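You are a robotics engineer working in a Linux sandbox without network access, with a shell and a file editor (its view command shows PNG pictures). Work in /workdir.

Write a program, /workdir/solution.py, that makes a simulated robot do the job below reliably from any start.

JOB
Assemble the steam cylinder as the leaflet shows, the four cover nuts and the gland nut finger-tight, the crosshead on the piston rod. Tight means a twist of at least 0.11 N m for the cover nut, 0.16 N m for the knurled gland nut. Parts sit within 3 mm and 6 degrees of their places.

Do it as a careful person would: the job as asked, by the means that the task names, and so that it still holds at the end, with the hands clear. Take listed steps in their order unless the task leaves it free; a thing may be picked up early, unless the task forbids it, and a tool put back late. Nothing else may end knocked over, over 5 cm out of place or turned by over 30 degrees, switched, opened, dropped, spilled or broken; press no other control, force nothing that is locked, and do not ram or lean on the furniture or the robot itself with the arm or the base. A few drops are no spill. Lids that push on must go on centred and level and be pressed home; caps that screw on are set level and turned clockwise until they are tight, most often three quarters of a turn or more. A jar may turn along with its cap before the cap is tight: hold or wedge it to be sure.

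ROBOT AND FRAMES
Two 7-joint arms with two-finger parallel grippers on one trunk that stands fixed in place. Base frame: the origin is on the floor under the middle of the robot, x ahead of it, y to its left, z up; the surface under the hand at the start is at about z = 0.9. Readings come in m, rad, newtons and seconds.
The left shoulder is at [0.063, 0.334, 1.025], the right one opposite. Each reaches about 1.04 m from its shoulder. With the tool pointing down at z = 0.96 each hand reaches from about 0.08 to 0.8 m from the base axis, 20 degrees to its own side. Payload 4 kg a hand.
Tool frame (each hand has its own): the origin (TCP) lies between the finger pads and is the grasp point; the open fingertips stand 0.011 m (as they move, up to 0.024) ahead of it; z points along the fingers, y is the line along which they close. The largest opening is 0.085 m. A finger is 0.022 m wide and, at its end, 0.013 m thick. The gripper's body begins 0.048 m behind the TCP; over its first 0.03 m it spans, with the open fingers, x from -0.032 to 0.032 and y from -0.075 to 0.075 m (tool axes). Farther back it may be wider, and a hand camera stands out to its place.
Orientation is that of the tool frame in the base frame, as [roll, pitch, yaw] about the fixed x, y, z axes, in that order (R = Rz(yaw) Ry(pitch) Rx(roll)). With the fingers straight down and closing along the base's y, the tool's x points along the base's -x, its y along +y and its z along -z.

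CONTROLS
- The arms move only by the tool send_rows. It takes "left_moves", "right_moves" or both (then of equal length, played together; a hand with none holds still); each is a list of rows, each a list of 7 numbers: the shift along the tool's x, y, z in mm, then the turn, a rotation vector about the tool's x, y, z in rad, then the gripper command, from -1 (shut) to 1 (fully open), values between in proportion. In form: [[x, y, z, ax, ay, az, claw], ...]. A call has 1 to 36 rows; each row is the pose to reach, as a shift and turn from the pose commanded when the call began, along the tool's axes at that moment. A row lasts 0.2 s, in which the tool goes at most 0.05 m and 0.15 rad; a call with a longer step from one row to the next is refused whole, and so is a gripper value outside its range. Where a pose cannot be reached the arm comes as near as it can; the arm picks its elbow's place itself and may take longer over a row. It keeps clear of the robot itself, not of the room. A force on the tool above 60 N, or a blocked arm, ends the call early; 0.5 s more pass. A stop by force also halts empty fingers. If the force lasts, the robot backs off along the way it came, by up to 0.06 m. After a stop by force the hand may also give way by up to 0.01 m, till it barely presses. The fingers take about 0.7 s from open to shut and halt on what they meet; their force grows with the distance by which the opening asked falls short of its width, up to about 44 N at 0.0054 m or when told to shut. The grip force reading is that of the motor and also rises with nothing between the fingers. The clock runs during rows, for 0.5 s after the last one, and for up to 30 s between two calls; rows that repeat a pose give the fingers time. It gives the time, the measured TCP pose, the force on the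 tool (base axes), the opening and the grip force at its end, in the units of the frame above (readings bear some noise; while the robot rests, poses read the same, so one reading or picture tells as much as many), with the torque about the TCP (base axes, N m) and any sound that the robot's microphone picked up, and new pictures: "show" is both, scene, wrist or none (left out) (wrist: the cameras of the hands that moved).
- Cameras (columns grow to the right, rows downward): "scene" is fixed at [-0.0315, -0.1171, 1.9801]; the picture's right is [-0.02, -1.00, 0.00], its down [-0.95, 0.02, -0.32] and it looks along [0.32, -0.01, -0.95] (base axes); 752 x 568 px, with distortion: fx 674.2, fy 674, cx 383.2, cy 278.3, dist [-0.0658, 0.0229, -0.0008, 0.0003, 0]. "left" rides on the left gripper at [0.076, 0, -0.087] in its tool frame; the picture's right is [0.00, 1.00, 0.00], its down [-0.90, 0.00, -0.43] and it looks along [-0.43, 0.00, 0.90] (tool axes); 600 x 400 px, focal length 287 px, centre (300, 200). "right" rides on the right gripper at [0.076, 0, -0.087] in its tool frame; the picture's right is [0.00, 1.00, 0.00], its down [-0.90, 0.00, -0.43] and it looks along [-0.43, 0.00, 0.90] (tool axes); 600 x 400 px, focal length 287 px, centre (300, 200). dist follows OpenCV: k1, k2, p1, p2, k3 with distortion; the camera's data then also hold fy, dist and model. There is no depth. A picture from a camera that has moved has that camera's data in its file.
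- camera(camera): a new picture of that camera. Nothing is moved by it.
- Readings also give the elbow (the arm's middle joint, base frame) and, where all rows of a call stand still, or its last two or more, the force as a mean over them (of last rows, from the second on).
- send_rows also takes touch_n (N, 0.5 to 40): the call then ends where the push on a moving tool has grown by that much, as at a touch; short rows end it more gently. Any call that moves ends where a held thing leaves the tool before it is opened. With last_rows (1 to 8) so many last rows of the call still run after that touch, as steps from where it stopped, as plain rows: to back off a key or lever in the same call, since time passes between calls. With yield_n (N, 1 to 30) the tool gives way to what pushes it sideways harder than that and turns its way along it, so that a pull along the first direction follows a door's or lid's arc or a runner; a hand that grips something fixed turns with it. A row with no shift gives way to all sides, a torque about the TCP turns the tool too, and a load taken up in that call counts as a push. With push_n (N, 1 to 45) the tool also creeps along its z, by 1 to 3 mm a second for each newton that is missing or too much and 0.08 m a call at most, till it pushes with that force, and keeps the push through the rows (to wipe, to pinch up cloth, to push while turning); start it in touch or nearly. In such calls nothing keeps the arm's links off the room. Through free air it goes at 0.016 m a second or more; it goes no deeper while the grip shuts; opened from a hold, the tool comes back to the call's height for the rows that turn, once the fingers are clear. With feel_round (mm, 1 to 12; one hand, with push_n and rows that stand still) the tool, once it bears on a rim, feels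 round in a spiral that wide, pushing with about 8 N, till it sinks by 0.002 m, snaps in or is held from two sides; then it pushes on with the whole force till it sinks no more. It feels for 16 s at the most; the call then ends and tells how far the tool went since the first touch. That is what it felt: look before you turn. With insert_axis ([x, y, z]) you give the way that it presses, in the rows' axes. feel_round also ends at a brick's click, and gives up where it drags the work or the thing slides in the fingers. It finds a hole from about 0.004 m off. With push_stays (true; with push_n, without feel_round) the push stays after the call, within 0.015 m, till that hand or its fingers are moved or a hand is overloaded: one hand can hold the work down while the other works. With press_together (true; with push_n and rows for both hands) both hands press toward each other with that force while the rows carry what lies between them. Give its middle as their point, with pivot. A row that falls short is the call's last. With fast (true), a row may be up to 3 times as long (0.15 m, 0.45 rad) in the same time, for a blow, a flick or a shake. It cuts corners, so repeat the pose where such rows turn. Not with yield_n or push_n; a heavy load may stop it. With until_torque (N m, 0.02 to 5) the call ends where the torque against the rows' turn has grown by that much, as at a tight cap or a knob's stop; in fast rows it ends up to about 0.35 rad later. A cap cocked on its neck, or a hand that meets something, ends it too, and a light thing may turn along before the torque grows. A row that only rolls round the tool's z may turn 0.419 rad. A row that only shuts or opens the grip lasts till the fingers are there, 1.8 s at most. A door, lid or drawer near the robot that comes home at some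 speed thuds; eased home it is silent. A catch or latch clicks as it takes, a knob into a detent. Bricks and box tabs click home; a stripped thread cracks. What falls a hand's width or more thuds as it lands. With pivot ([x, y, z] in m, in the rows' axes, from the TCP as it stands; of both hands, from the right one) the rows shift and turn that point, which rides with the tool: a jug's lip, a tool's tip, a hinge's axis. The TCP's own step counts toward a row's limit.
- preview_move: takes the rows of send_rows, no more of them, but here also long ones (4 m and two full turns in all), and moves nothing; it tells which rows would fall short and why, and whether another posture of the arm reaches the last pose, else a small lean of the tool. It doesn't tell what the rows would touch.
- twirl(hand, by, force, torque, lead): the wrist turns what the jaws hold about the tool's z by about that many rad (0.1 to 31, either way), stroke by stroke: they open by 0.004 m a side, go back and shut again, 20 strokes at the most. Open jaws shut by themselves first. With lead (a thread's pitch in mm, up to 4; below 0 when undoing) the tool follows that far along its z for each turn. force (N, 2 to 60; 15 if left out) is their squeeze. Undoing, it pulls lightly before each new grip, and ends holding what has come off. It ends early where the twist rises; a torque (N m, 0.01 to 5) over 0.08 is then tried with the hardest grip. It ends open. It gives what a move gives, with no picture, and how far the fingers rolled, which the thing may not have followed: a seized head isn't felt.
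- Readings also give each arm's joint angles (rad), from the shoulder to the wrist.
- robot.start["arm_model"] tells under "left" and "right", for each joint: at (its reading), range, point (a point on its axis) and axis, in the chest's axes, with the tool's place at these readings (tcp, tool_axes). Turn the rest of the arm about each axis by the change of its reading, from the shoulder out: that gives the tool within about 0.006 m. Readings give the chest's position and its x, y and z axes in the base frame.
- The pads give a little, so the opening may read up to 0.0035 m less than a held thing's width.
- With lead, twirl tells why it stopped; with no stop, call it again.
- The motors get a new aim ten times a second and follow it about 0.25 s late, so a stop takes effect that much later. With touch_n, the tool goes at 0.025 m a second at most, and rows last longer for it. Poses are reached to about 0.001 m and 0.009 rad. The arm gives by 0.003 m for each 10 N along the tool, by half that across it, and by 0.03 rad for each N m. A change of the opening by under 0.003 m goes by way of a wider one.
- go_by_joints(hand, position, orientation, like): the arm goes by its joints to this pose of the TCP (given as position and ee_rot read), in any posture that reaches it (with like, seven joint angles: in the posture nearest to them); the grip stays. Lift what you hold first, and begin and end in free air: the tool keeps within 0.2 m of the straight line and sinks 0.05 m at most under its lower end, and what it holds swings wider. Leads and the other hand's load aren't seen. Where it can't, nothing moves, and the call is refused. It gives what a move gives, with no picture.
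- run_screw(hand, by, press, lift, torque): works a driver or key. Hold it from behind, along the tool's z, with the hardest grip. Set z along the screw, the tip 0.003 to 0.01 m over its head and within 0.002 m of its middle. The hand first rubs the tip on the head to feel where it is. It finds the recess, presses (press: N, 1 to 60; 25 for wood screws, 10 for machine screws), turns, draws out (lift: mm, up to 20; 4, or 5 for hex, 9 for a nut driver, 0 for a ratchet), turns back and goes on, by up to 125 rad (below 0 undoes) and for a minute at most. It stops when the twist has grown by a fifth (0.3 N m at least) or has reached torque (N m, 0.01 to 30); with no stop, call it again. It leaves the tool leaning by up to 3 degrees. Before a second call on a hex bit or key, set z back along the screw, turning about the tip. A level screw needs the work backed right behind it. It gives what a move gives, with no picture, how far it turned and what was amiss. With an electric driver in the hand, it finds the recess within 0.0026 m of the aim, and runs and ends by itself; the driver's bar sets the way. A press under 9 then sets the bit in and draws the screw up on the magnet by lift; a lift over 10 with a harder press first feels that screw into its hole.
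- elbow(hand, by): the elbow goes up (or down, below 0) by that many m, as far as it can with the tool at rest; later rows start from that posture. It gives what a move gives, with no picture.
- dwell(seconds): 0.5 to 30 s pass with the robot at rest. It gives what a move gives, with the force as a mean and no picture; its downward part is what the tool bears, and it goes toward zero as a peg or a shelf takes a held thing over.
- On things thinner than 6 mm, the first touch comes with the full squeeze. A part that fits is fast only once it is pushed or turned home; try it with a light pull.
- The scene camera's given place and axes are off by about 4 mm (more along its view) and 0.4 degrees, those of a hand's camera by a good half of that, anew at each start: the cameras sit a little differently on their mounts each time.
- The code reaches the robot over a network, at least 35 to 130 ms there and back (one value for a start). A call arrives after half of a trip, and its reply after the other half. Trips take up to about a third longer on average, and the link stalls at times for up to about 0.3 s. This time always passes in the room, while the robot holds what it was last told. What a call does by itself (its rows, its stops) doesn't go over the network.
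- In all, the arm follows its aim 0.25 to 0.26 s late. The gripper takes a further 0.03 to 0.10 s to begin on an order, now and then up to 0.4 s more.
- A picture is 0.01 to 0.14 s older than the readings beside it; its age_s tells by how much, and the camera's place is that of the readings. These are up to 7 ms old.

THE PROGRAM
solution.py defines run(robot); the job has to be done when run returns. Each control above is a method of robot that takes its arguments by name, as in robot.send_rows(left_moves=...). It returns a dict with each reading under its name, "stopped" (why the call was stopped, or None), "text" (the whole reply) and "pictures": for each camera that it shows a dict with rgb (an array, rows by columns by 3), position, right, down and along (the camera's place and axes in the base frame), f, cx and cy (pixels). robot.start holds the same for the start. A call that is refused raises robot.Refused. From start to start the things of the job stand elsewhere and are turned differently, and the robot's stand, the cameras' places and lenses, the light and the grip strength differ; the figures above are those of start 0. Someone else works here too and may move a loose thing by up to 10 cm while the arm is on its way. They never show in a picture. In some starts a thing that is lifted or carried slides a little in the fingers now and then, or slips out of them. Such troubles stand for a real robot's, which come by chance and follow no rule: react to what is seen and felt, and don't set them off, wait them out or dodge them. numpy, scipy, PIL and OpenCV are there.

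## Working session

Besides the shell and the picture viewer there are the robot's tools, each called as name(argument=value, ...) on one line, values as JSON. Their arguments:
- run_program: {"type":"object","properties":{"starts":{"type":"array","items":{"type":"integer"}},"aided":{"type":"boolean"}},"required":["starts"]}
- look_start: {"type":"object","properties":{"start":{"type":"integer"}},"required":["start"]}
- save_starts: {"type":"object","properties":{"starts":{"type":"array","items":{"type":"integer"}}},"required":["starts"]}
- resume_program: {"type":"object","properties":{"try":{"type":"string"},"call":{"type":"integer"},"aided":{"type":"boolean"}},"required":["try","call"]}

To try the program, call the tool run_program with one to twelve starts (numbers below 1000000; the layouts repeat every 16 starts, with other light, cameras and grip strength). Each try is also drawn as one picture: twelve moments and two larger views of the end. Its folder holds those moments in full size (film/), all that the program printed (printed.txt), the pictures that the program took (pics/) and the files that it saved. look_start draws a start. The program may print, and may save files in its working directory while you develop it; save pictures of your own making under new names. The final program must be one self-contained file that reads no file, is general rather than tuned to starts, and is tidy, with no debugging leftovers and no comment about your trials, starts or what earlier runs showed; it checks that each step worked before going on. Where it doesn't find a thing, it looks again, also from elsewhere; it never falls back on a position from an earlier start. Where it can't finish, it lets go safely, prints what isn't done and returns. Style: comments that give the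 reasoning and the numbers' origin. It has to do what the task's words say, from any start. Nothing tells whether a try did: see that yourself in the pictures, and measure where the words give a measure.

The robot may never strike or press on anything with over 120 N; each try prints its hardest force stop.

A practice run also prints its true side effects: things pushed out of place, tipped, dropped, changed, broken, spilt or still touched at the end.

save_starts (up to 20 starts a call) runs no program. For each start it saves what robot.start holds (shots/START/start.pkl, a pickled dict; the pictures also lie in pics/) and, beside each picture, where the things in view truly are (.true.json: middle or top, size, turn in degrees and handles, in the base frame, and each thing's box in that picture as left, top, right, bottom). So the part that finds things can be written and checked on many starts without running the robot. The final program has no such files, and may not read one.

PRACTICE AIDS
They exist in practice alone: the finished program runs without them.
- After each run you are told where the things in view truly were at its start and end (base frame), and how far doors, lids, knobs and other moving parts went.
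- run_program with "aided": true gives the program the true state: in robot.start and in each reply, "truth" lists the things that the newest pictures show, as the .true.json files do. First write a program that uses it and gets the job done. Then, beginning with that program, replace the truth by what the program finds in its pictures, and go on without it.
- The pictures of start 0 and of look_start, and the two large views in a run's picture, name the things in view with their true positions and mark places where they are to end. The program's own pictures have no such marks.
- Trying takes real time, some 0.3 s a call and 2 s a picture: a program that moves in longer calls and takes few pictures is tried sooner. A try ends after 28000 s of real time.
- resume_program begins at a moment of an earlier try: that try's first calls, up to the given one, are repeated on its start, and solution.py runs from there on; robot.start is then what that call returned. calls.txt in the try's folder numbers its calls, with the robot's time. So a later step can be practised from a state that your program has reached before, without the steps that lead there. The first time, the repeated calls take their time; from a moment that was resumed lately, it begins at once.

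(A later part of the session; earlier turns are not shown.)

```bash
cd /workdir && ls && ls src dev runs && wc -l src/* solution.py && cat src/a_head.py src/b_shapes.py
```

```text
dev
pics
runs
shots
solution.py
src
start0
v
dev:
cal.py
collect.py
e1.py
e2.py
e3.py
e4.py
e5.py
e6.py
e7.py
e8.py
fake.py
last.sh
lib0.py
lib1.py
lib2.py
meas.py
mont.py

runs:
002_start0
003_start0
004_start0
005_start0
006_start0
007_start0
008_start0
009_start0
010_start0
010_start1
011_start0

src:
a_head.py
b_shapes.py
c_view.py
d_arm.py
  100 src/a_head.py
  222 src/b_shapes.py
    5 src/c_view.py
  216 src/d_arm.py
  596 solution.py
 1139 total
"""Assemble the steam cylinder in the order of its leaflet.

Gasket, piston, back cover, four cover nuts, neck bush, two packing rings, gland nut, crosshead.

Everything is found with the hand cameras, by fitting the edges of a model of each thing to the
pictures. The left hand does the fitting; the right hand passes it what lies beyond its reach.
Units are m, rad, N and N m, save in the models, which are written in mm. A pose is a 4 x 4 matrix.
"""
import itertools

import cv2
import numpy as np
from scipy.optimize import least_squares
from scipy.spatial.transform import Rotation

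MM = 0.001
DEG = np.pi / 180
X, Y, Z = np.eye(3)
FINGERS_DOWN = np.diag([-1.0, 1.0, -1.0])
NOMINAL_BENCH = 0.9     # from the brief; the cameras' calibration measures it anew


class Trouble(Exception):
    """A step did not work out; the message says what was seen or felt."""


# ---------------------------------------------------------------------------------- geometry

def turn(vector):
    return cv2.Rodrigues(np.asarray(vector, float))[0]


def turn_between(before, after):
    """The rotation vector, in the axes of `before`, that takes one pose to the other."""
    return Rotation.from_matrix(before[:3, :3].T @ after[:3, :3]).as_rotvec()


def pose(position=(0, 0, 0), rotation=np.eye(3)):
    matrix = np.eye(4)
    matrix[:3, :3], matrix[:3, 3] = rotation, position
    return matrix


def spun(angle):
    return pose(rotation=turn(angle * Z))


def shifted(frame, shift):
    return pose(frame[:3, 3] + shift, frame[:3, :3])


def carried(frame, points):
    return points @ frame[:3, :3].T + frame[:3, 3]


def within(frame, points):
    return (points - frame[:3, 3]) @ frame[:3, :3]


def length(vectors):
    return np.linalg.norm(vectors, axis=-1)


def unit(vectors):
    return vectors / np.maximum(length(vectors), 1e-12)[..., None]


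def heading(angle):
    return np.stack([np.cos(angle), np.sin(angle), np.zeros_like(angle)], -1)


def wrapped(angle, period=2 * np.pi):
    return (angle + period / 2) % period - period / 2


def yaw_of(frame):
    return np.arctan2(frame[1, 0], frame[0, 0])


def lean_of(frame):
    """The angle between a frame's z and straight up."""
    return np.arccos(np.clip(frame[2, 2], -1, 1))


def pointed(frame, direction):
    """The frame, turned by the shortest way until its z lies along `direction`."""
    axis = np.cross(frame[:3, 2], direction)
    angle = np.arctan2(length(axis), frame[:3, 2] @ direction)
    return pose(frame[:3, 3], turn(unit(axis) * angle) @ frame[:3, :3])


def lattice(xs, ys, zs):
    return np.stack(np.meshgrid(xs, ys, zs, indexing="ij"), -1).reshape(-1, 3)


def spread(half, step):
    """Evenly spaced values from -half to half, at most `step` apart."""
    return np.linspace(-half, half, int(np.ceil(2 * half / step - 1e-6)) + 1)


# ------------------------------------------------------------------------------------ models

class Piece:
    """A box, a round bar or a hexagon bar along its own z. Sizes are given in mm."""

    def __init__(self, kind, half, centre, rotation=np.eye(3), seen=True):
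        self.kind, self.seen = kind, seen   # unseen: an obstacle, but its edges are not fitted
        self.half = np.array(half) * MM
        self.frame = pose(np.array(centre) * MM, rotation)
        self.edges = [self._placed(*edge) for edge in self._edges()] if seen else []

    def distance(self, points):
        """Distance to the surface, below zero inside."""
        x, y, z = np.moveaxis(np.abs(within(self.frame, points)), -1, 0)
        if self.kind == "box":
            across = self._joined(x - self.half[0], y - self.half[1])
        elif self.kind == "round":
            across = np.sqrt(x * x + y * y) - self.half[0]
        else:
            across = np.maximum(x, 0.5 * x + 0.866 * y) - self.half[0]
        return self._joined(across, z - self.half[2])

    @staticmethod
    def _joined(a, b):
        outside = np.sqrt(np.maximum(a, 0) ** 2 + np.maximum(b, 0) ** 2)
        return outside + np.minimum(np.maximum(a, b), 0)

    def _placed(self, points, tangents):
        return carried(self.frame, points), tangents @ self.frame[:3, :3].T

    @staticmethod
    def _line(a, b):
        count = int(np.clip(length(b - a) / (3 * MM), 1, 12))
        along = (np.arange(count)[:, None] + 0.5) / count
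        return a + (b - a) * along, np.tile(unit(b - a), (count, 1))

    def _edges(self):
        hx, hy, hz = self.half
        if self.kind == "round":
            count = int(np.clip(hx / MM * 2.5, 16, 56))
            angles = np.arange(count) * 2 * np.pi / count
            return [(hx * heading(angles) + z * Z, heading(angles + np.pi / 2)) for z in (-hz, hz)]
        if self.kind == "box":
            corners = np.array([[hx, hy, 0], [-hx, hy, 0], [-hx, -hy, 0], [hx, -hy, 0]])
        else:
            corners = hx / 0.866 * heading(np.arange(30, 390, 60) * DEG)
        rims = [self._line(a + z * Z, b + z * Z)
                for a, b in zip(corners, np.roll(corners, 1, 0)) for z in (-hz, hz)]
        return rims + [self._line(a - hz * Z, a + hz * Z) for a in corners]

    def flanks(self, eye):
        """The two lines along a round bar at which it ends, seen from `eye`."""
        eye = within(self.frame, eye)
        radius, _, hz = self.half
        if self.kind != "round" or not self.seen or hz < 2 * MM or length(eye[:2]) <= radius:
            return []
        angles = np.arctan2(eye[1], eye[0]) + np.array([-1, 1]) * np.arccos(radius / length(eye[:2]))
        return [self._placed(*self._line(a - hz * Z, a + hz * Z)) for a in radius * heading(angles)]


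def bar(radius, bottom, top, at=(0, 0), kind="round", seen=True):
    return Piece(kind, (radius, radius, (top - bottom) / 2), (*at[:2], (top + bottom) / 2), seen=seen)


def block(xs, ys, zs, seen=True):
    spans = np.array([xs, ys, zs], float)
    return Piece("box", np.abs(spans[:, 1] - spans[:, 0]) / 2, spans.mean(1), seen=seen)


class Shape:
    """Solid pieces less holes. The origin is the middle of the underside, z is up."""

    # Steps along a line of sight, close at first so as not to skip the 2 mm gasket.
    SIGHT = np.r_[0.8, 1.6, 3, 5, 7.5, 10, 14, 19, 25, 32, 40:150:10] * MM

    def __init__(self, solids, holes=()):
        self.solids, self.holes = solids, holes
        corners = np.vstack([carried(piece.frame, lattice(*[(-h, h) for h in piece.half]))
                             for piece in solids])
        self.height = corners[:, 2].max()
        self.middle = (corners.min(0) + corners.max(0)) / 2
        self.reach = length(corners - self.middle).max()
        self._outlines = {}

    def distance(self, points):
        solid = np.min([piece.distance(points) for piece in self.solids], 0)
        # A hole is made 0.5 mm wider, so that it leaves no skin where it ends flush with a face.
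        return np.max([solid] + [0.5 * MM - hole.distance(points) for hole in self.holes], 0)

    def outline(self, eye):
        """Points on the edges that can be seen from `eye`, and the edges' directions there."""
        edges = [edge for piece in self.solids for edge in piece.edges + piece.flanks(eye)]
        edges += [edge for hole in self.holes for edge in hole.edges]
        points, tangents = (np.vstack(column) for column in zip(*edges))
        steps = self.SIGHT[self.SIGHT < 2 * self.reach]
        sight = points + unit(eye - points) * steps[:, None, None]
        clear = self.distance(sight).min(0) > -0.25 * MM
        return points[clear], tangents[clear]

    def rough_outline(self, eye):
        """The outline from about that direction, thinned out and remembered, for searching."""
        key = tuple(np.round(unit(eye - self.middle) * 7).astype(int))
        if key not in self._outlines:
            points, tangents = self.outline(self.middle + 0.3 * unit(np.array(key, float)))
            keep = np.linspace(0, len(points) - 1, min(len(points), 64)).astype(int)
            self._outlines[key] = points[keep], tangents[keep]
        return self._outlines[key]


# All sizes were measured on the things themselves, in calibrated pictures and with the fingers.
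STUDS = 50 * heading(np.array([45, 135, 225, 315]) * DEG)      # mm from the cylinder's axis
SHEET_SLOPE = np.arcsin(265 / 297)                              # an A3 sheet, 265 mm high
CYLINDER = Shape(
    [bar(62, 88, 100), block((-75, 75), (-75, 75), (0, 10)), block((-74, -68), (-35, 35), (22, 85)),
     bar(43, 10, 88, seen=False), bar(62, 10, 22, seen=False),
     block((-68, -30), (-30, 30), (26, 81), seen=False)]
    + [bar(4.6, 100, 127, stud) for stud in STUDS]
    + [Piece("box", (24, 9, 9), (*corner * 78, 19), turn(45 * DEG * Z), seen=False)    # two clamps
       for corner in heading(np.array([45, 225]) * DEG)[:, :2]]
    + [bar(9, 10, 37, corner * 73, seen=False) for corner in heading(np.array([45, 225]) * DEG)],
    [bar(30.2, 22, 98), bar(32.2, 98, 100)])
LEAFLET = Shape(
    [Piece("box", (148.5, 210, 1), (67.5, 0, 132), turn(-SHEET_SLOPE * Y)),
     Piece("box", (140, 205, 9), (78, 0, 128), turn(-SHEET_SLOPE * Y), seen=False),
     block((135, 195), (-205, 205), (0, 250), seen=False)])     # the prop behind the sheet
BOARD = Shape([block((-55, 55), (-110, 110), (0, 8))]
              + [bar(5, 8, 12, peg) for peg in lattice((-27, 27), (-80, -27, 27, 80), 0)])
GASKET = Shape([bar(62, 0, 2)], [bar(31.3, 0, 2)] + [bar(5.8, 0, 2, stud) for stud in STUDS])
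PISTON = Shape([bar(30, 0, 24), bar(7, 24, 139), bar(5, 139, 145, seen=False)])
COVER = Shape([bar(62, 3, 15), bar(17, 15, 45), bar(29, 0, 3, seen=False)],
              [bar(12.4, 19, 45)] + [bar(5.8, 3, 15, stud) for stud in STUDS])
NUT = Shape([bar(8.5, 0, 8, kind="hexagon")], [bar(5, 0, 8)])
BUSH = Shape([bar(12, 0, 9)], [bar(7.3, 0, 9)])
RING = Shape([bar(12, 0, 8)], [bar(7.3, 0, 8)])
GLAND = Shape([bar(22.5, 0, 15.5)], [bar(7.6, 12, 15.5), bar(17.2, 0, 12)])
CROSSHEAD = Shape(
    [bar(11, 0, 18), block((-18, 18), (-11, 11), (18, 52)),
     block((18, 22), (-13, 13), (16, 54)), block((-22, -18), (-13, 13), (16, 54))],
    [bar(7.2, 0, 16), Piece("round", (4, 4, 11), (0, 0, 35), turn(90 * DEG * X))])


def fingertip(opening):
    """How far the fingertips stand ahead of the TCP: they swing on links 57 mm long, from 24.4 mm
    at an opening of 11 mm back to 11 mm when open (measured by touching the bench)."""
    return (24.4 - 57.15 + np.sqrt(57.15 ** 2 - (opening / MM / 2 - 5.5) ** 2)) * MM


def hand_pieces(opening):
    """The gripper, wrist and cameras in the tool frame, each with the room to be left round it."""
    half, tip = opening / MM / 2, fingertip(opening) / MM
    pieces = [(block((-32, 32), (-30, 30), (-100, -48)), 5), (bar(39, -340, -98), 10),
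              (block((-53, -28), (-20, 20), (-119, -80)), 6),
              (block((60, 99), (-16, 16), (-114, -80)), 6),
              (block((30, 83), (-46, 46), (-171, -126)), 8)]
    for side in (-1, 1):
        link = np.array([0, side * (half + 8), tip - 45]), np.array([0, side * 13, -77])
        slant = pointed(pose(), unit(link[0] - link[1]))[:3, :3]
        pieces += [(block((-11, 11), (side * half, side * (half + 13)), (tip - 40, tip)), 0),
                   (block((-14, 14), (side * (half + 2), side * (half + 32)), (tip - 58, tip - 40)), 2),
                   (Piece("box", (20, 6, 34), np.mean(link, 0), slant), 3),
                   (block((-14, 14), (side * 56, side * 76), (-92, -33)), 5)]
    return [(piece, room * MM) for piece, room in pieces]


def skin(piece, step):
    """Points spread over the surface of a piece."""
    points = lattice(*[spread(h, step) for h in piece.half])
    points = points[(np.abs(points) > piece.half - 1e-9).any(1)]
    if piece.kind != "box":
        points[:, :2] *= (piece.half[0] / np.maximum(length(points[:, :2]), piece.half[0]))[:, None]
    return carried(piece.frame, points)


def hand_points(opening):
    """Points on the hand as rows of x, y, z and the room to leave; closest on the fingers."""
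    clouds = [(skin(piece, 6 * MM + 2.5 * room), room) for piece, room in hand_pieces(opening)]
    return np.vstack([np.c_[points, np.full(len(points), room)] for points, room in clouds])


class Thing:
    """Something on the bench, and where it was last seen."""

    def __init__(self, shape, frame, score=1.0):
        self.shape, self.frame, self.score = shape, frame, score

    @property
    def middle(self):
        return carried(self.frame, self.shape.middle)

    def distance(self, points):
        return self.shape.distance(within(self.frame, points))


class Bench:
    """The bench top and the things known to stand on it."""

    def __init__(self):
        self.height = NOMINAL_BENCH
        self.things = []

    def distance(self, points, but=(), near=0.03):
        """Distance from each point to the nearest thing; exact up to `near`."""
        gaps = points[..., 2] - self.height
        for thing in self.things:
            if thing not in but:
                close = length(points - thing.middle) < thing.shape.reach + near
                if close.any():
                    gaps[close] = np.minimum(gaps[close], thing.distance(points[close]))
        return gaps

    def clearance(self, frames, cloud, but=()):
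        """For each pose of the tool, the least room round a cloud of points that rides with it."""
        frames = np.asarray(frames)
        points = cloud[:, :3] @ frames[:, :3, :3].transpose(0, 2, 1) + frames[:, None, :3, 3]
        return (self.distance(points, but) - cloud[:, 3]).min(1)

    def hides(self, points, eye, but=()):
        """Whether something stands between each point and the eye."""
        steps = np.arange(0.015, 0.3, 0.008)[:, None, None]
        return self.distance(points + unit(eye - points) * steps, but, near=0).min(0) < 0
```

```bash
cd /workdir && cat src/c_view.py src/d_arm.py dev/collect.py
```

```text
class Lens:
    pass
class View:
    def __init__(self, picture, lens, tool, opening):
        self.picture, self.tool, self.opening = picture, tool, opening
# --------------------------------------------------------------------------------------- arms

CAMERA_PLACE = np.array([0.076, 0, -0.087])     # in the tool frame, from the brief
CAMERA_SLANT = np.arcsin(0.43)                  # between its view and the fingers
WIDE_OPEN = 0.085


class Arm:
    """One arm with its gripper and camera. `aim` is the commanded pose, `tool` the measured one."""

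    def __init__(self, robot, side, bench):
        self.robot, self.side, self.bench = robot, side, bench
        self.sign = 1 if side == "left" else -1     # the right arm's joints 1, 5, 7 count backwards
        model = robot.start["arm_model"][side]
        chest = np.array(robot.start["chest position"])
        base, shoulder, _, elbow, _, wrist, _ = np.array(model["point"]) + chest
        self.shoulder = np.r_[base[:2], shoulder[2]]
        self.upper, self.fore = length(elbow - shoulder), length(wrist - elbow)
        self.hand = length(model["tcp"] + chest - wrist)
        self.limits = np.array(model["range"])[:, 1]
        self.lens = Lens()
        self.load = np.empty((0, 4))                # points on what is held, as in hand_points
        self._read(robot.start)
        self.aim, self.opening = self.tool, WIDE_OPEN

    def _read(self, reply):
        def own(name):
            return np.array(reply[f"{self.side}_{name}"])
        self.tool = pose(own("position"), Rotation.from_euler("xyz", own("ee_rot")).as_matrix())
        self.force, self.torque = own("force"), own("torque")
        self.width, self.angles, self.elbow = float(own("gripper_width")), own("joint angles"), own("elbow")
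        self.stopped = reply["stopped"]

    def joints(self, frames):
        """Joint angles for tool poses with the elbow straight up, and whether each is in reach.
        With the elbow up, no link but the hand comes down among the things on the bench."""
        frames = np.asarray(frames)
        wrist = frames[..., :3, 3] - self.hand * frames[..., :3, 2] - self.shoulder
        span, bearing = length(wrist), np.arctan2(wrist[..., 1], wrist[..., 0])
        bend = np.arccos(np.clip((span ** 2 - self.upper ** 2 - self.fore ** 2)
                                 / (2 * self.upper * self.fore), -1, 1))
        lift = np.arccos(wrist[..., 2] / span) - np.arctan2(self.fore * np.sin(bend),
                                                            self.upper + self.fore * np.cos(bend))
        forearm = Rotation.from_euler("ZY", np.stack([bearing, lift + bend], -1)).as_matrix()
        rest = np.swapaxes(forearm, -1, -2) @ frames[..., :3, :3]
        twist = np.arctan2(rest[..., 1, 2], rest[..., 0, 2])
        nod = np.arccos(np.clip(rest[..., 2, 2], -1, 1))
        roll = np.arctan2(-rest[..., 2, 1], rest[..., 2, 0])
        # Margins to the joints' stops, to the stretched arm and to the straight wrist: near any
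        # of them the arm swings its elbow out to keep up.
        fine = ((bend > 0.4) & (bend < self.limits[3] - 0.08) & (np.abs(twist) < 1.5) & (nod > 0.3)
                & (nod < self.limits[5] - 0.04) & (np.abs(roll) < self.limits[6] - 0.2))
        return np.stack([-self.sign * bearing, lift, 0 * lift, bend, self.sign * twist, nod,
                         self.sign * roll], -1), fine

    def reaches(self, frames):
        return self.joints(frames)[1]

    def roll_of(self, frames):
        """The last joint's angle, counted about the tool's z."""
        return self.sign * self.joints(frames)[0][..., 6]

    def with_roll(self, frame, roll):
        return frame @ spun(roll - self.roll_of(frame))

    # ---- plain moves

    def _send(self, rows, **options):
        claw = np.clip(2 * self.opening / WIDE_OPEN - 1, -1, 1)
        rows = [[*map(float, row), float(claw)] for row in rows]
        self._read(self.robot.send_rows(**{f"{self.side}_moves": rows}, **options))

    def follow(self, frames, **options):
        """Pass through the poses, one per row. Tells whether the last one was come to."""
        for first in range(0, len(frames), 36):
            part, start = frames[first:first + 36], self.aim
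            self._send([np.r_[within(start, frame[:3, 3]) / MM, turn_between(start, frame)]
                        for frame in part], **options)
            self.aim = part[-1]
            if self.stopped:
                self.aim = self.tool
                if "row's line" in self.stopped:    # after a touch the aim stays on the path
                    way = unit(part[-1][:3, 3] - start[:3, 3])
                    self.aim = shifted(start, way * (way @ (self.tool - start)[:3, 3]))
                return False
        return True

    def line(self, goal, step=0.03, **options):
        """Go straight to a pose, `step` per row."""
        shift, twist = (goal - self.aim)[:3, 3], turn_between(self.aim, goal)
        count = max(1, int(np.ceil(max(length(shift) / step, length(twist) / 0.14))))
        return self.follow([shifted(self.aim, shift * part) @ pose(rotation=turn(twist * part))
                            for part in np.arange(1, count + 1) / count], **options)

    def shift(self, vector, **options):
        return self.line(shifted(self.aim, vector), **options)

    def grip(self, opening):
        self.opening = opening
        self._send([np.zeros(6)])
        if self.stopped:
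            self.aim = self.tool

    def roll(self, angle, sink=0.0, **options):
        """Turn about the fingers' axis, sinking along it; such rows may turn 0.419 rad each."""
        count = int(np.ceil(abs(angle) / 0.41))
        self._send([np.array([0, 0, sink / MM, 0, 0, angle]) * (row + 1) / count
                    for row in range(count)], **options)
        self.aim = self.tool if self.stopped else self.aim @ pose(sink * Z, turn(angle * Z))
        return not self.stopped

    def look(self):
        reply = self.robot.camera(camera=self.side)
        self._read(reply)
        return View(reply["pictures"][self.side], self.lens, self.tool, self.width)

    # ---- planned moves

    def cloud(self):
        return np.vstack([hand_points(max(self.opening, self.width)), self.load])

    def _leg(self, start, end):
        """Rows along a straight line, with the last joint turning evenly, never through its stop."""
        rolls = self.roll_of([start, end])
        shift = (end - start)[:3, 3]
        swing = length(end[:3, 2] - start[:3, 2]) + abs(rolls[1] - rolls[0])
        count = max(1, int(np.ceil(max(length(shift) / 0.04, swing / 0.13))))
        while True:
            frames = [self.with_roll(pointed(shifted(start, shift * part),
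                                             unit(start[:3, 2] + (end - start)[:3, 2] * part)),
                                     rolls[0] + (rolls[1] - rolls[0]) * part)
                      for part in np.arange(1, count) / count] + [end]
            if max(length(turn_between(a, b)) for a, b in zip([start] + frames, frames)) < 0.147:
                return frames
            count += 1 + count // 8

    def _raised(self, frame, height, inward):
        """A pose with the fingers down above `frame`, drawn in toward the shoulder till in reach."""
        roll = np.clip(self.roll_of(frame), -2.8, 2.8)
        place = frame[:3, 3] - frame[:3, 2] * np.clip(height - frame[2, 3], 0, 0.1)
        place[2] = max(place[2], height)
        towards = unit((self.shoulder - place) * (1, 1, 0))
        options = [self.with_roll(pose(place + towards * pull, FINGERS_DOWN), roll)
                   for pull in inward + np.arange(0, 0.2, 0.02)]
        return options[np.argmax(self.reaches(options))]

    def route(self, goal, but=()):
        """The lowest way to the goal that stays in reach and clear of all things, or None."""
        cloud = self.cloud()
        room = min(0.008, self.bench.clearance([self.aim, goal], cloud, but).min() - MM)
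        ways = [[]] if length((goal - self.aim)[:2, 3]) < 0.08 or self._high([self.aim, goal]) else []
        # The tallest loose thing, the piston, is 145 mm high: cross the bench above that.
        lowest = self.bench.height + 0.16 + cloud[:, 2].max()
        for rise, inward in itertools.product((0, 0.04, 0.08, 0.13), (0, 0.08)):
            ways.append([self._raised(end, lowest + rise, inward) for end in (self.aim, goal)])
        for corners in ways:
            corners = [self.aim] + corners + [goal]
            frames = [frame for a, b in zip(corners, corners[1:]) if not np.allclose(a, b, atol=1e-4)
                      for frame in self._leg(a, b)] or [goal]
            halves = [shifted(b, (a - b)[:3, 3] / 2) for a, b in zip([self.aim] + frames, frames)]
            if (self.reaches(frames[-1:] + frames[1:]).all()
                    and self.bench.clearance(frames + halves, cloud, but).min() >= room):
                return frames
        return None

    def _high(self, frames):
        return all(frame[2, 3] > self.bench.height + 0.155 + self.cloud()[:, 2].max() for frame in frames)

    def travel(self, goal, but=()):
        """Go to the goal by a clear route and come to rest; False if there is no such route."""
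        frames = self.route(goal, but)
        if frames is None:
            return False
        if not self.follow(frames + [goal]):
            raise Trouble(f"the {self.side} arm was stopped on its way: {self.stopped}")
        self.raise_elbow()
        return True

    def raise_elbow(self):
        """The elbow drifts as the arm follows rows; bring it back up when it has gone far."""
        angles = self.joints(self.aim)[0]
        elbow = self.shoulder + self.upper * (np.sin(angles[1]) * heading(-self.sign * angles[0])
                                              + np.cos(angles[1]) * Z)
        drifted = length(self.elbow - elbow) > 0.09 or abs(self.angles[6] - angles[6]) > 0.5
        if drifted and self._high([self.aim]):
            self._read(self.robot.go_by_joints(
                hand=self.side, position=self.aim[:3, 3].tolist(), like=angles.tolist(),
                orientation=Rotation.from_matrix(self.aim[:3, :3]).as_euler("xyz").tolist()))

    def viewpoints(self, target, azimuth, distance, slant=CAMERA_SLANT):
        """Tool poses in reach that show the target, the nearest first to the view asked for:
        from `distance`, facing `azimuth`, at `slant` from straight down."""
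        options = []
        for swing, tip, back in itertools.product(np.arange(-60, 61, 20) * DEG,
                                                  np.array([0, -12, 12]) * DEG, (0, 0.04, -0.04, 0.08)):
            rotation = turn((azimuth + swing) * Z) @ turn((CAMERA_SLANT - slant - tip) * Y) @ FINGERS_DOWN
            # The target is put 6 degrees above the picture's middle, well clear of the fingers.
            sight = turn((6 * DEG - CAMERA_SLANT) * Y) @ Z * (distance + back)
            options.append((abs(swing) + 2 * abs(tip) + 6 * abs(back),
                            pose(target - rotation @ (CAMERA_PLACE + sight), rotation)))
        frames = np.array([frame for _, frame in sorted(options, key=lambda option: option[0])])
        return frames[self.reaches(frames)]

    def look_at(self, target, azimuth, distance, slant=CAMERA_SLANT, lowest=0.0):
        """A picture of the target from about the view asked for, or None if there is none to be had."""
        for frame in self.viewpoints(target, azimuth, distance, slant):
            if (frame[2, 3] > lowest and self.bench.clearance([frame], self.cloud())[0] > 0.012
                    and self.travel(frame)):
                return self.look()
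        return None

    def resting_pose(self):
        """High and close to its own shoulder, where the other arm never goes."""
        return pose(self.shoulder + (0.2, self.sign * 0.1, 0.19), FINGERS_DOWN)


import pickle, time
SH={'piston with rod':PISTON,'copper gasket':GASKET,'back cover':COVER,'neck bush':BUSH,'packing ring':RING,'crosshead':CROSSHEAD,'cover nut':NUT,'knurled gland nut':GLAND}
def run(robot):
    t0=time.time(); bench=Bench(); L,R=Arm(robot,'left',bench),Arm(robot,'right',bench); S=[]; TR={}
    cam=robot.camera
    class Rb:
        start=robot.start; Refused=robot.Refused
        def __getattr__(s,n):
            def f(**k):
                r=getattr(robot,n)(**k); s.last=r
                if n=='go_by_joints': print('JOINTS',k['hand'],r['time'])
                for t in r.get('truth') or []: TR[(t['name'],tuple(t['centre']))]=t
                return r
            return f
    rb=Rb(); L.robot=R.robot=rb
    for t in robot.start['truth']: TR[(t['name'],tuple(t['centre']))]=t
    def keep(A,v,tag):
        if v is None: print('no view',tag); return
        S.append(dict(v.picture,tool=v.tool,w=v.opening,side=A.side,tag=tag,time=rb.last['time'],q=A.angles))
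    for A in (L,R):
        S.append(dict(robot.start['pictures'][A.side],tool=A.tool,w=A.width,side=A.side,tag='start',time=0))
    for A in (R,L):
        p=A.aim[:3,3]; d=unit((A.shoulder-p)*(1,1,0))
        A.shift(d*0.03+Z*max(0,1.2-p[2]))
        goal=pose([0.27,-0.40 if A is R else 0.20,1.22],turn((-0.65 if A is R else 0.0)*Z)@FINGERS_DOWN)
        A.line(pose([0.3,A.aim[1,3]*0.8,1.22],A.aim[:3,:3]))
        A.line(goal); A.raise_elbow(); A.line(goal); keep(A,A.look(),'first')
    lf=[t for t in TR.values() if t['name']=='cylinder leaflet'][0]
    C=np.round((np.array([lf['centre'][0]-0.096,lf['centre'][1]+0.36,0.9])-[0.006,0.03,0])/0.05)*0.05+[0.006,0.03,0]
    bench.things+=[Thing(CYLINDER,pose(C)),Thing(LEAFLET,pose([lf['centre'][0]-0.0965,lf['centre'][1],0.9]))]
    for dx,dy,az,d,sl in [(-.08,-.08,0,.32,25),(-.05,.22,45,.32,25),(.12,.25,90,.30,5),(0,0,90,.32,25),(.03,0,180,.32,25),(.14,-.02,250,.32,15),(0,0,270,.33,35),(-.1,-.15,290,.30,25)]:
        keep(L,L.look_at(C+[dx,dy,0],az*DEG,d,sl*DEG,lowest=1.08),f'tour {dx} {dy} {az}')
    print('left tour',rb.last['time'],time.time()-t0)
    for t in TR.values():
        if t['name'] in SH: bench.things.append(Thing(SH[t['name']],pose(np.array(t['centre'])-SH[t['name']].middle)))
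    done=set()
    def close(A,cond):
        n=0
        for k,t in sorted(TR.items(),key=lambda kt:kt[1]['centre'][1]):
            if t['name'] in SH and k not in done and cond(t):
                c=np.array(t['centre']); done.add(k)
                special=t['tilt']>0 or length((c-C)[:2])<0.11 or t['name']=='crosshead'
                rel=c-C; az=np.arctan2(-rel[1],-rel[0]) if length(rel[:2])<0.15 else A.sign*1.0
                for a in ([az-0.6,az+0.6] if special else [az]):
                    keep(A,A.look_at(c,a,0.19 if SH[t['name']].reach<0.05 else 0.24,lowest=0.97),'close '+t['name']+' '+str(t['centre']))
    close(L,lambda t:t['centre'][1]>C[1]-0.2)
    print('left close',rb.last['time'],time.time()-t0)
    print(L.travel(L.with_roll(L.resting_pose(),np.clip(L.roll_of(L.aim),-2.5,2.5))))
    for dx,dy,az,d,sl in [(-.1,-.25,0,.30,25),(-.1,-.48,-45,.30,25),(-.1,-.42,-90,.30,5),(-.1,-.4,-180,.30,15),(-.1,-.3,-270,.32,35)]:
        keep(R,R.look_at(C+[dx,dy,0],az*DEG,d,sl*DEG,lowest=1.08),f'tour {dx} {dy} {az}')
    close(R,lambda t:True)
    print('end',rb.last['time'],time.time()-t0,time.process_time())
    pickle.dump(S,open('shots.pkl','wb')); pickle.dump((C,list(TR.values())),open('truth.pkl','wb'))
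```

run_program(starts=[0,1,2,3], aided=true)

```text
start 0: the program crashed; ended at 10 s after 6 calls; force stops 0; side effects: none; picture: runs/012_start0/film.png
truly, at the start (base frame, m): piston with rod middle [0.52, -0.01, 0.972], turned 79.0 degrees; copper gasket middle [0.308, 0.263, 0.915], turned -93.0 degrees; back cover middle [0.509, 0.263, 0.922], turned 39.0 degrees; neck bush middle [0.303, -0.117, 0.912], turned 125.0 degrees; packing ring middle [0.529, 0.057, 0.904], turned 37.0 degrees; packing ring middle [0.423, 0.0, 0.911], turned 14.0 degrees; crosshead middle [0.36, -0.299, 0.927], turned -66.0 degrees; cover nut middle [0.28, 0.039, 0.904], turned 175.0 degrees; cover nut middle [0.287, -0.216, 0.912], turned -142.0 degrees; cover nut middle [0.276, -0.452, 0.904], turned 173.0 degrees; cover nut middle [0.269, 0.114, 0.904], turned 29.0 degrees; knurled gland nut middle [0.335, -0.395, 0.908], turned 69.0 degrees; cylinder leaflet middle [0.502, -0.28, 1.033], turned -90.0 degrees; ink pad middle [0.686, -0.09, 0.908], turned -90.0 degrees; job card middle [0.686, 0.08, 0.9], turned -84.0 degrees; steel parts dish middle [0.726, 0.25, 0.921], turned -90.0 degrees
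truly, at the end (base frame, m): piston with rod middle [0.52, -0.01, 0.972], turned 79.0 degrees; copper gasket middle [0.308, 0.263, 0.915], turned -93.0 degrees; back cover middle [0.509, 0.263, 0.922], turned 39.0 degrees; neck bush middle [0.303, -0.117, 0.912], turned 125.0 degrees; packing ring middle [0.529, 0.057, 0.904], turned 37.0 degrees; packing ring middle [0.423, 0.0, 0.911], turned 14.0 degrees; crosshead middle [0.36, -0.299, 0.927], turned -66.0 degrees; cover nut middle [0.28, 0.039, 0.904], turned 175.0 degrees; cover nut middle [0.287, -0.216, 0.912], turned -142.0 degrees; cover nut middle [0.276, -0.452, 0.904], turned 173.0 degrees; cover nut middle [0.269, 0.114, 0.904], turned 29.0 degrees; knurled gland nut middle [0.335, -0.395, 0.908], turned 69.0 degrees; cylinder leaflet middle [0.502, -0.28, 1.033], turned -90.0 degrees; ink pad middle [0.686, -0.09, 0.908], turned -90.0 degrees; job card middle [0.686, 0.08, 0.9], turned -84.0 degrees; chip brush middle [0.386, -0.66, 0.908], turned 5.0 degrees
JOINTS right 9.1
Traceback (most recent call last):
  File "solution.py", line 570, in run
    A.line(goal); A.raise_elbow(); A.line(goal); keep(A,A.look(),'first')
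                                                        ~~~~~~^^
  File "solution.py", line 441, in look
    self._read(reply)
    ~~~~~~~~~~^^^^^^^
  File "solution.py", line 356, in _read
    self.tool = pose(own("position"), Rotation.from_euler("xyz", own("ee_rot")).as_matrix())
                     ~~~^^^^^^^^^^^^
  File "solution.py", line 355, in own
    return np.array(reply[f"{self.side}_{name}"])
                    ~~~~~^^^^^^^^^^^^^^^^^^^^^^^
KeyError: 'right_position'

start 1: the program crashed; ended at 8 s after 5 calls; force stops 0; side effects: none; picture: runs/012_start1/film.png
truly, at the start (base frame, m): piston with rod middle [0.539, 0.337, 0.972], turned -7.0 degrees; copper gasket middle [0.261, 0.41, 0.915], turned -90.0 degrees; back cover middle [0.472, 0.562, 0.922], turned -148.0 degrees; neck bush middle [0.372, 0.127, 0.904], turned 166.0 degrees; packing ring middle [0.491, 0.152, 0.904], turned -44.0 degrees; packing ring middle [0.481, 0.203, 0.904], turned 169.0 degrees; crosshead middle [0.222, -0.3, 0.927], turned 2.0 degrees; cover nut middle [0.326, -0.01, 0.904], turned 100.0 degrees; cover nut middle [0.307, 0.045, 0.912], turned -120.0 degrees; cover nut middle [0.242, 0.235, 0.904], turned -115.0 degrees; cover nut middle [0.268, -0.081, 0.912], turned 121.0 degrees; knurled gland nut middle [0.221, -0.201, 0.908], turned 147.0 degrees; cylinder leaflet middle [0.452, -0.13, 1.033], turned -90.0 degrees; rubber stamp middle [0.636, -0.07, 0.939], turned -90.0 degrees; ink pad middle [0.636, 0.06, 0.908], turned -90.0 degrees; pipe wrench middle [0.803, -0.07, 1.241], turned -161.0 degrees
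truly, at the end (base frame, m): piston with rod middle [0.539, 0.337, 0.972], turned -7.0 degrees; copper gasket middle [0.261, 0.41, 0.915], turned -90.0 degrees; back cover middle [0.472, 0.562, 0.922], turned -148.0 degrees; neck bush middle [0.372, 0.127, 0.904], turned 166.0 degrees; packing ring middle [0.491, 0.152, 0.904], turned -44.0 degrees; packing ring middle [0.481, 0.203, 0.904], turned 169.0 degrees; crosshead middle [0.222, -0.3, 0.927], turned 2.0 degrees; cover nut middle [0.326, -0.01, 0.904], turned 100.0 degrees; cover nut middle [0.307, 0.045, 0.912], turned -120.0 degrees; cover nut middle [0.242, 0.235, 0.904], turned -115.0 degrees; cover nut middle [0.268, -0.081, 0.912], turned 121.0 degrees; knurled gland nut middle [0.221, -0.201, 0.908], turned 147.0 degrees; chip brush middle [0.336, -0.51, 0.908], turned 5.0 degrees; cylinder leaflet middle [0.452, -0.13, 1.033], turned -90.0 degrees; bench lamp middle [0.567, -0.45, 1.128], turned -105.0 degrees
truly, parts that move: second fitting bench drawer slides from 0 (shut) to 445 (open) mm: 0 at the start, 0 to 0 on the way, 0 at the end
Traceback (most recent call last):
  File "solution.py", line 570, in run
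    A.line(goal); A.raise_elbow(); A.line(goal); keep(A,A.look(),'first')
                                                        ~~~~~~^^
  File "solution.py", line 441, in look
    self._read(reply)
    ~~~~~~~~~~^^^^^^^
  File "solution.py", line 356, in _read
    self.tool = pose(own("position"), Rotation.from_euler("xyz", own("ee_rot")).as_matrix())
                     ~~~^^^^^^^^^^^^
  File "solution.py", line 355, in own
    return np.array(reply[f"{self.side}_{name}"])
                    ~~~~~^^^^^^^^^^^^^^^^^^^^^^^
KeyError: 'right_position'

start 2: the program crashed; ended at 7 s after 5 calls; force stops 0; side effects: none; picture: runs/012_start2/film.png
truly, at the start (base frame, m): piston with rod middle [0.489, 0.339, 0.972], turned -61.0 degrees; copper gasket middle [0.261, 0.41, 0.915], turned -90.0 degrees; back cover middle [0.472, 0.594, 0.922], turned -6.0 degrees; packing ring middle [0.209, 0.218, 0.904], turned 24.0 degrees; packing ring middle [0.321, -0.151, 0.904], turned 133.0 degrees; crosshead middle [0.338, 0.048, 0.926], turned -1.0 degrees; cover nut middle [0.207, 0.138, 0.904], turned 96.0 degrees; cover nut middle [0.264, -0.083, 0.912], turned 154.0 degrees; cover nut middle [0.369, 0.149, 0.909], turned -84.0 degrees; cylinder leaflet middle [0.456, -0.132, 1.033], turned -91.0 degrees; rubber stamp middle [0.636, -0.07, 0.939], turned -90.0 degrees; ink pad middle [0.636, 0.06, 0.908], turned -90.0 degrees; pipe wrench middle [0.803, -0.07, 1.241], turned -161.0 degrees; steel parts dish middle [0.676, 0.4, 0.921], turned -90.0 degrees; job card middle [0.636, 0.23, 0.9], turned -84.0 degrees; second fitting bench drawer middle [0.368, -0.073, 0.777], slid to 0.0 (shut 0.0, open 0.445)
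truly, at the end (base frame, m): piston with rod middle [0.489, 0.339, 0.972], turned -61.0 degrees; copper gasket middle [0.261, 0.41, 0.915], turned -90.0 degrees; back cover middle [0.472, 0.594, 0.922], turned -6.0 degrees; neck bush middle [0.305, -0.206, 0.904], turned -103.0 degrees; packing ring middle [0.209, 0.218, 0.904], turned 24.0 degrees; packing ring middle [0.321, -0.151, 0.904], turned 133.0 degrees; crosshead middle [0.338, 0.048, 0.926], turned -1.0 degrees; cover nut middle [0.207, 0.138, 0.904], turned 96.0 degrees; cover nut middle [0.264, -0.083, 0.912], turned 154.0 degrees; cover nut middle [0.369, 0.149, 0.909], turned -84.0 degrees; cover nut middle [0.204, -0.274, 0.904], turned 114.0 degrees; knurled gland nut middle [0.251, -0.181, 0.908], turned -94.0 degrees; chip brush middle [0.336, -0.51, 0.908], turned 5.0 degrees; steel parts dish middle [0.676, 0.4, 0.921], turned -90.0 degrees; job card middle [0.636, 0.23, 0.9], turned -84.0 degrees; cylinder leaflet middle [0.456, -0.132, 1.033], turned -91.0 degrees
truly, parts that move: second fitting bench drawer slides from 0 (shut) to 445 (open) mm: 0 at the start, 0 to 0 on the way, 0 at the end; vice jaw slides from 0 (shut) to 80 (open) mm: 0 at the start, 0 to 0 on the way, 0 at the end
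Traceback (most recent call last):
  File "solution.py", line 570, in run
    A.line(goal); A.raise_elbow(); A.line(goal); keep(A,A.look(),'first')
                                                        ~~~~~~^^
  File "solution.py", line 441, in look
    self._read(reply)
    ~~~~~~~~~~^^^^^^^
  File "solution.py", line 356, in _read
    self.tool = pose(own("position"), Rotation.from_euler("xyz", own("ee_rot")).as_matrix())
                     ~~~^^^^^^^^^^^^
  File "solution.py", line 355, in own
    return np.array(reply[f"{self.side}_{name}"])
                    ~~~~~^^^^^^^^^^^^^^^^^^^^^^^
KeyError: 'right_position'

start 3: the program crashed; ended at 6 s after 5 calls; force stops 0; side effects: none; picture: runs/012_start3/film.png
truly, at the start (base frame, m): piston with rod middle [0.654, 0.279, 0.972], turned 107.0 degrees; copper gasket middle [0.411, 0.36, 0.915], turned -90.0 degrees; back cover middle [0.52, 0.538, 0.922], turned 75.0 degrees; neck bush middle [0.39, 0.126, 0.904], turned 162.0 degrees; packing ring middle [0.386, 0.213, 0.904], turned -58.0 degrees; packing ring middle [0.39, 0.01, 0.912], turned -38.0 degrees; crosshead middle [0.36, -0.236, 0.927], turned -153.0 degrees; cover nut middle [0.403, -0.079, 0.912], turned -176.0 degrees; cover nut middle [0.599, 0.073, 0.904], turned -40.0 degrees; cover nut middle [0.476, -0.125, 0.904], turned 2.0 degrees; cover nut middle [0.501, 0.07, 0.904], turned -126.0 degrees; knurled gland nut middle [0.424, -0.198, 0.908], turned -90.0 degrees; cylinder leaflet middle [0.602, -0.18, 1.033], turned -90.0 degrees; vice jaw middle [0.311, 0.62, 0.97], slid to 0.0 (shut 0.0, open 0.08)
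truly, at the end (base frame, m): piston with rod middle [0.654, 0.279, 0.972], turned 107.0 degrees; copper gasket middle [0.411, 0.36, 0.915], turned -90.0 degrees; back cover middle [0.52, 0.538, 0.922], turned 75.0 degrees; neck bush middle [0.39, 0.126, 0.904], turned 162.0 degrees; packing ring middle [0.386, 0.213, 0.904], turned -58.0 degrees; packing ring middle [0.39, 0.01, 0.912], turned -38.0 degrees; crosshead middle [0.36, -0.236, 0.927], turned -153.0 degrees; cover nut middle [0.403, -0.079, 0.912], turned -176.0 degrees; cover nut middle [0.599, 0.073, 0.904], turned -40.0 degrees; cover nut middle [0.476, -0.125, 0.904], turned 2.0 degrees; cover nut middle [0.501, 0.07, 0.904], turned -126.0 degrees; knurled gland nut middle [0.424, -0.198, 0.908], turned -90.0 degrees; chip brush middle [0.486, -0.56, 0.908], turned 5.0 degrees; vice jaw middle [0.311, 0.62, 0.97], slid to 0.0 (shut 0.0, open 0.08)
truly, parts that move: vice jaw slides from 0 (shut) to 80 (open) mm: 0 at the start, 0 to 0 on the way, 0 at the end
Traceback (most recent call last):
  File "solution.py", line 570, in run
    A.line(goal); A.raise_elbow(); A.line(goal); keep(A,A.look(),'first')
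                                                        ~~~~~~^^
  File "solution.py", line 441, in look
    self._read(reply)
    ~~~~~~~~~~^^^^^^^
  File "solution.py", line 356, in _read
    self.tool = pose(own("position"), Rotation.from_euler("xyz", own("ee_rot")).as_matrix())
                     ~~~^^^^^^^^^^^^
  File "solution.py", line 355, in own
    return np.array(reply[f"{self.side}_{name}"])
                    ~~~~~^^^^^^^^^^^^^^^^^^^^^^^
KeyError: 'right_position'
```

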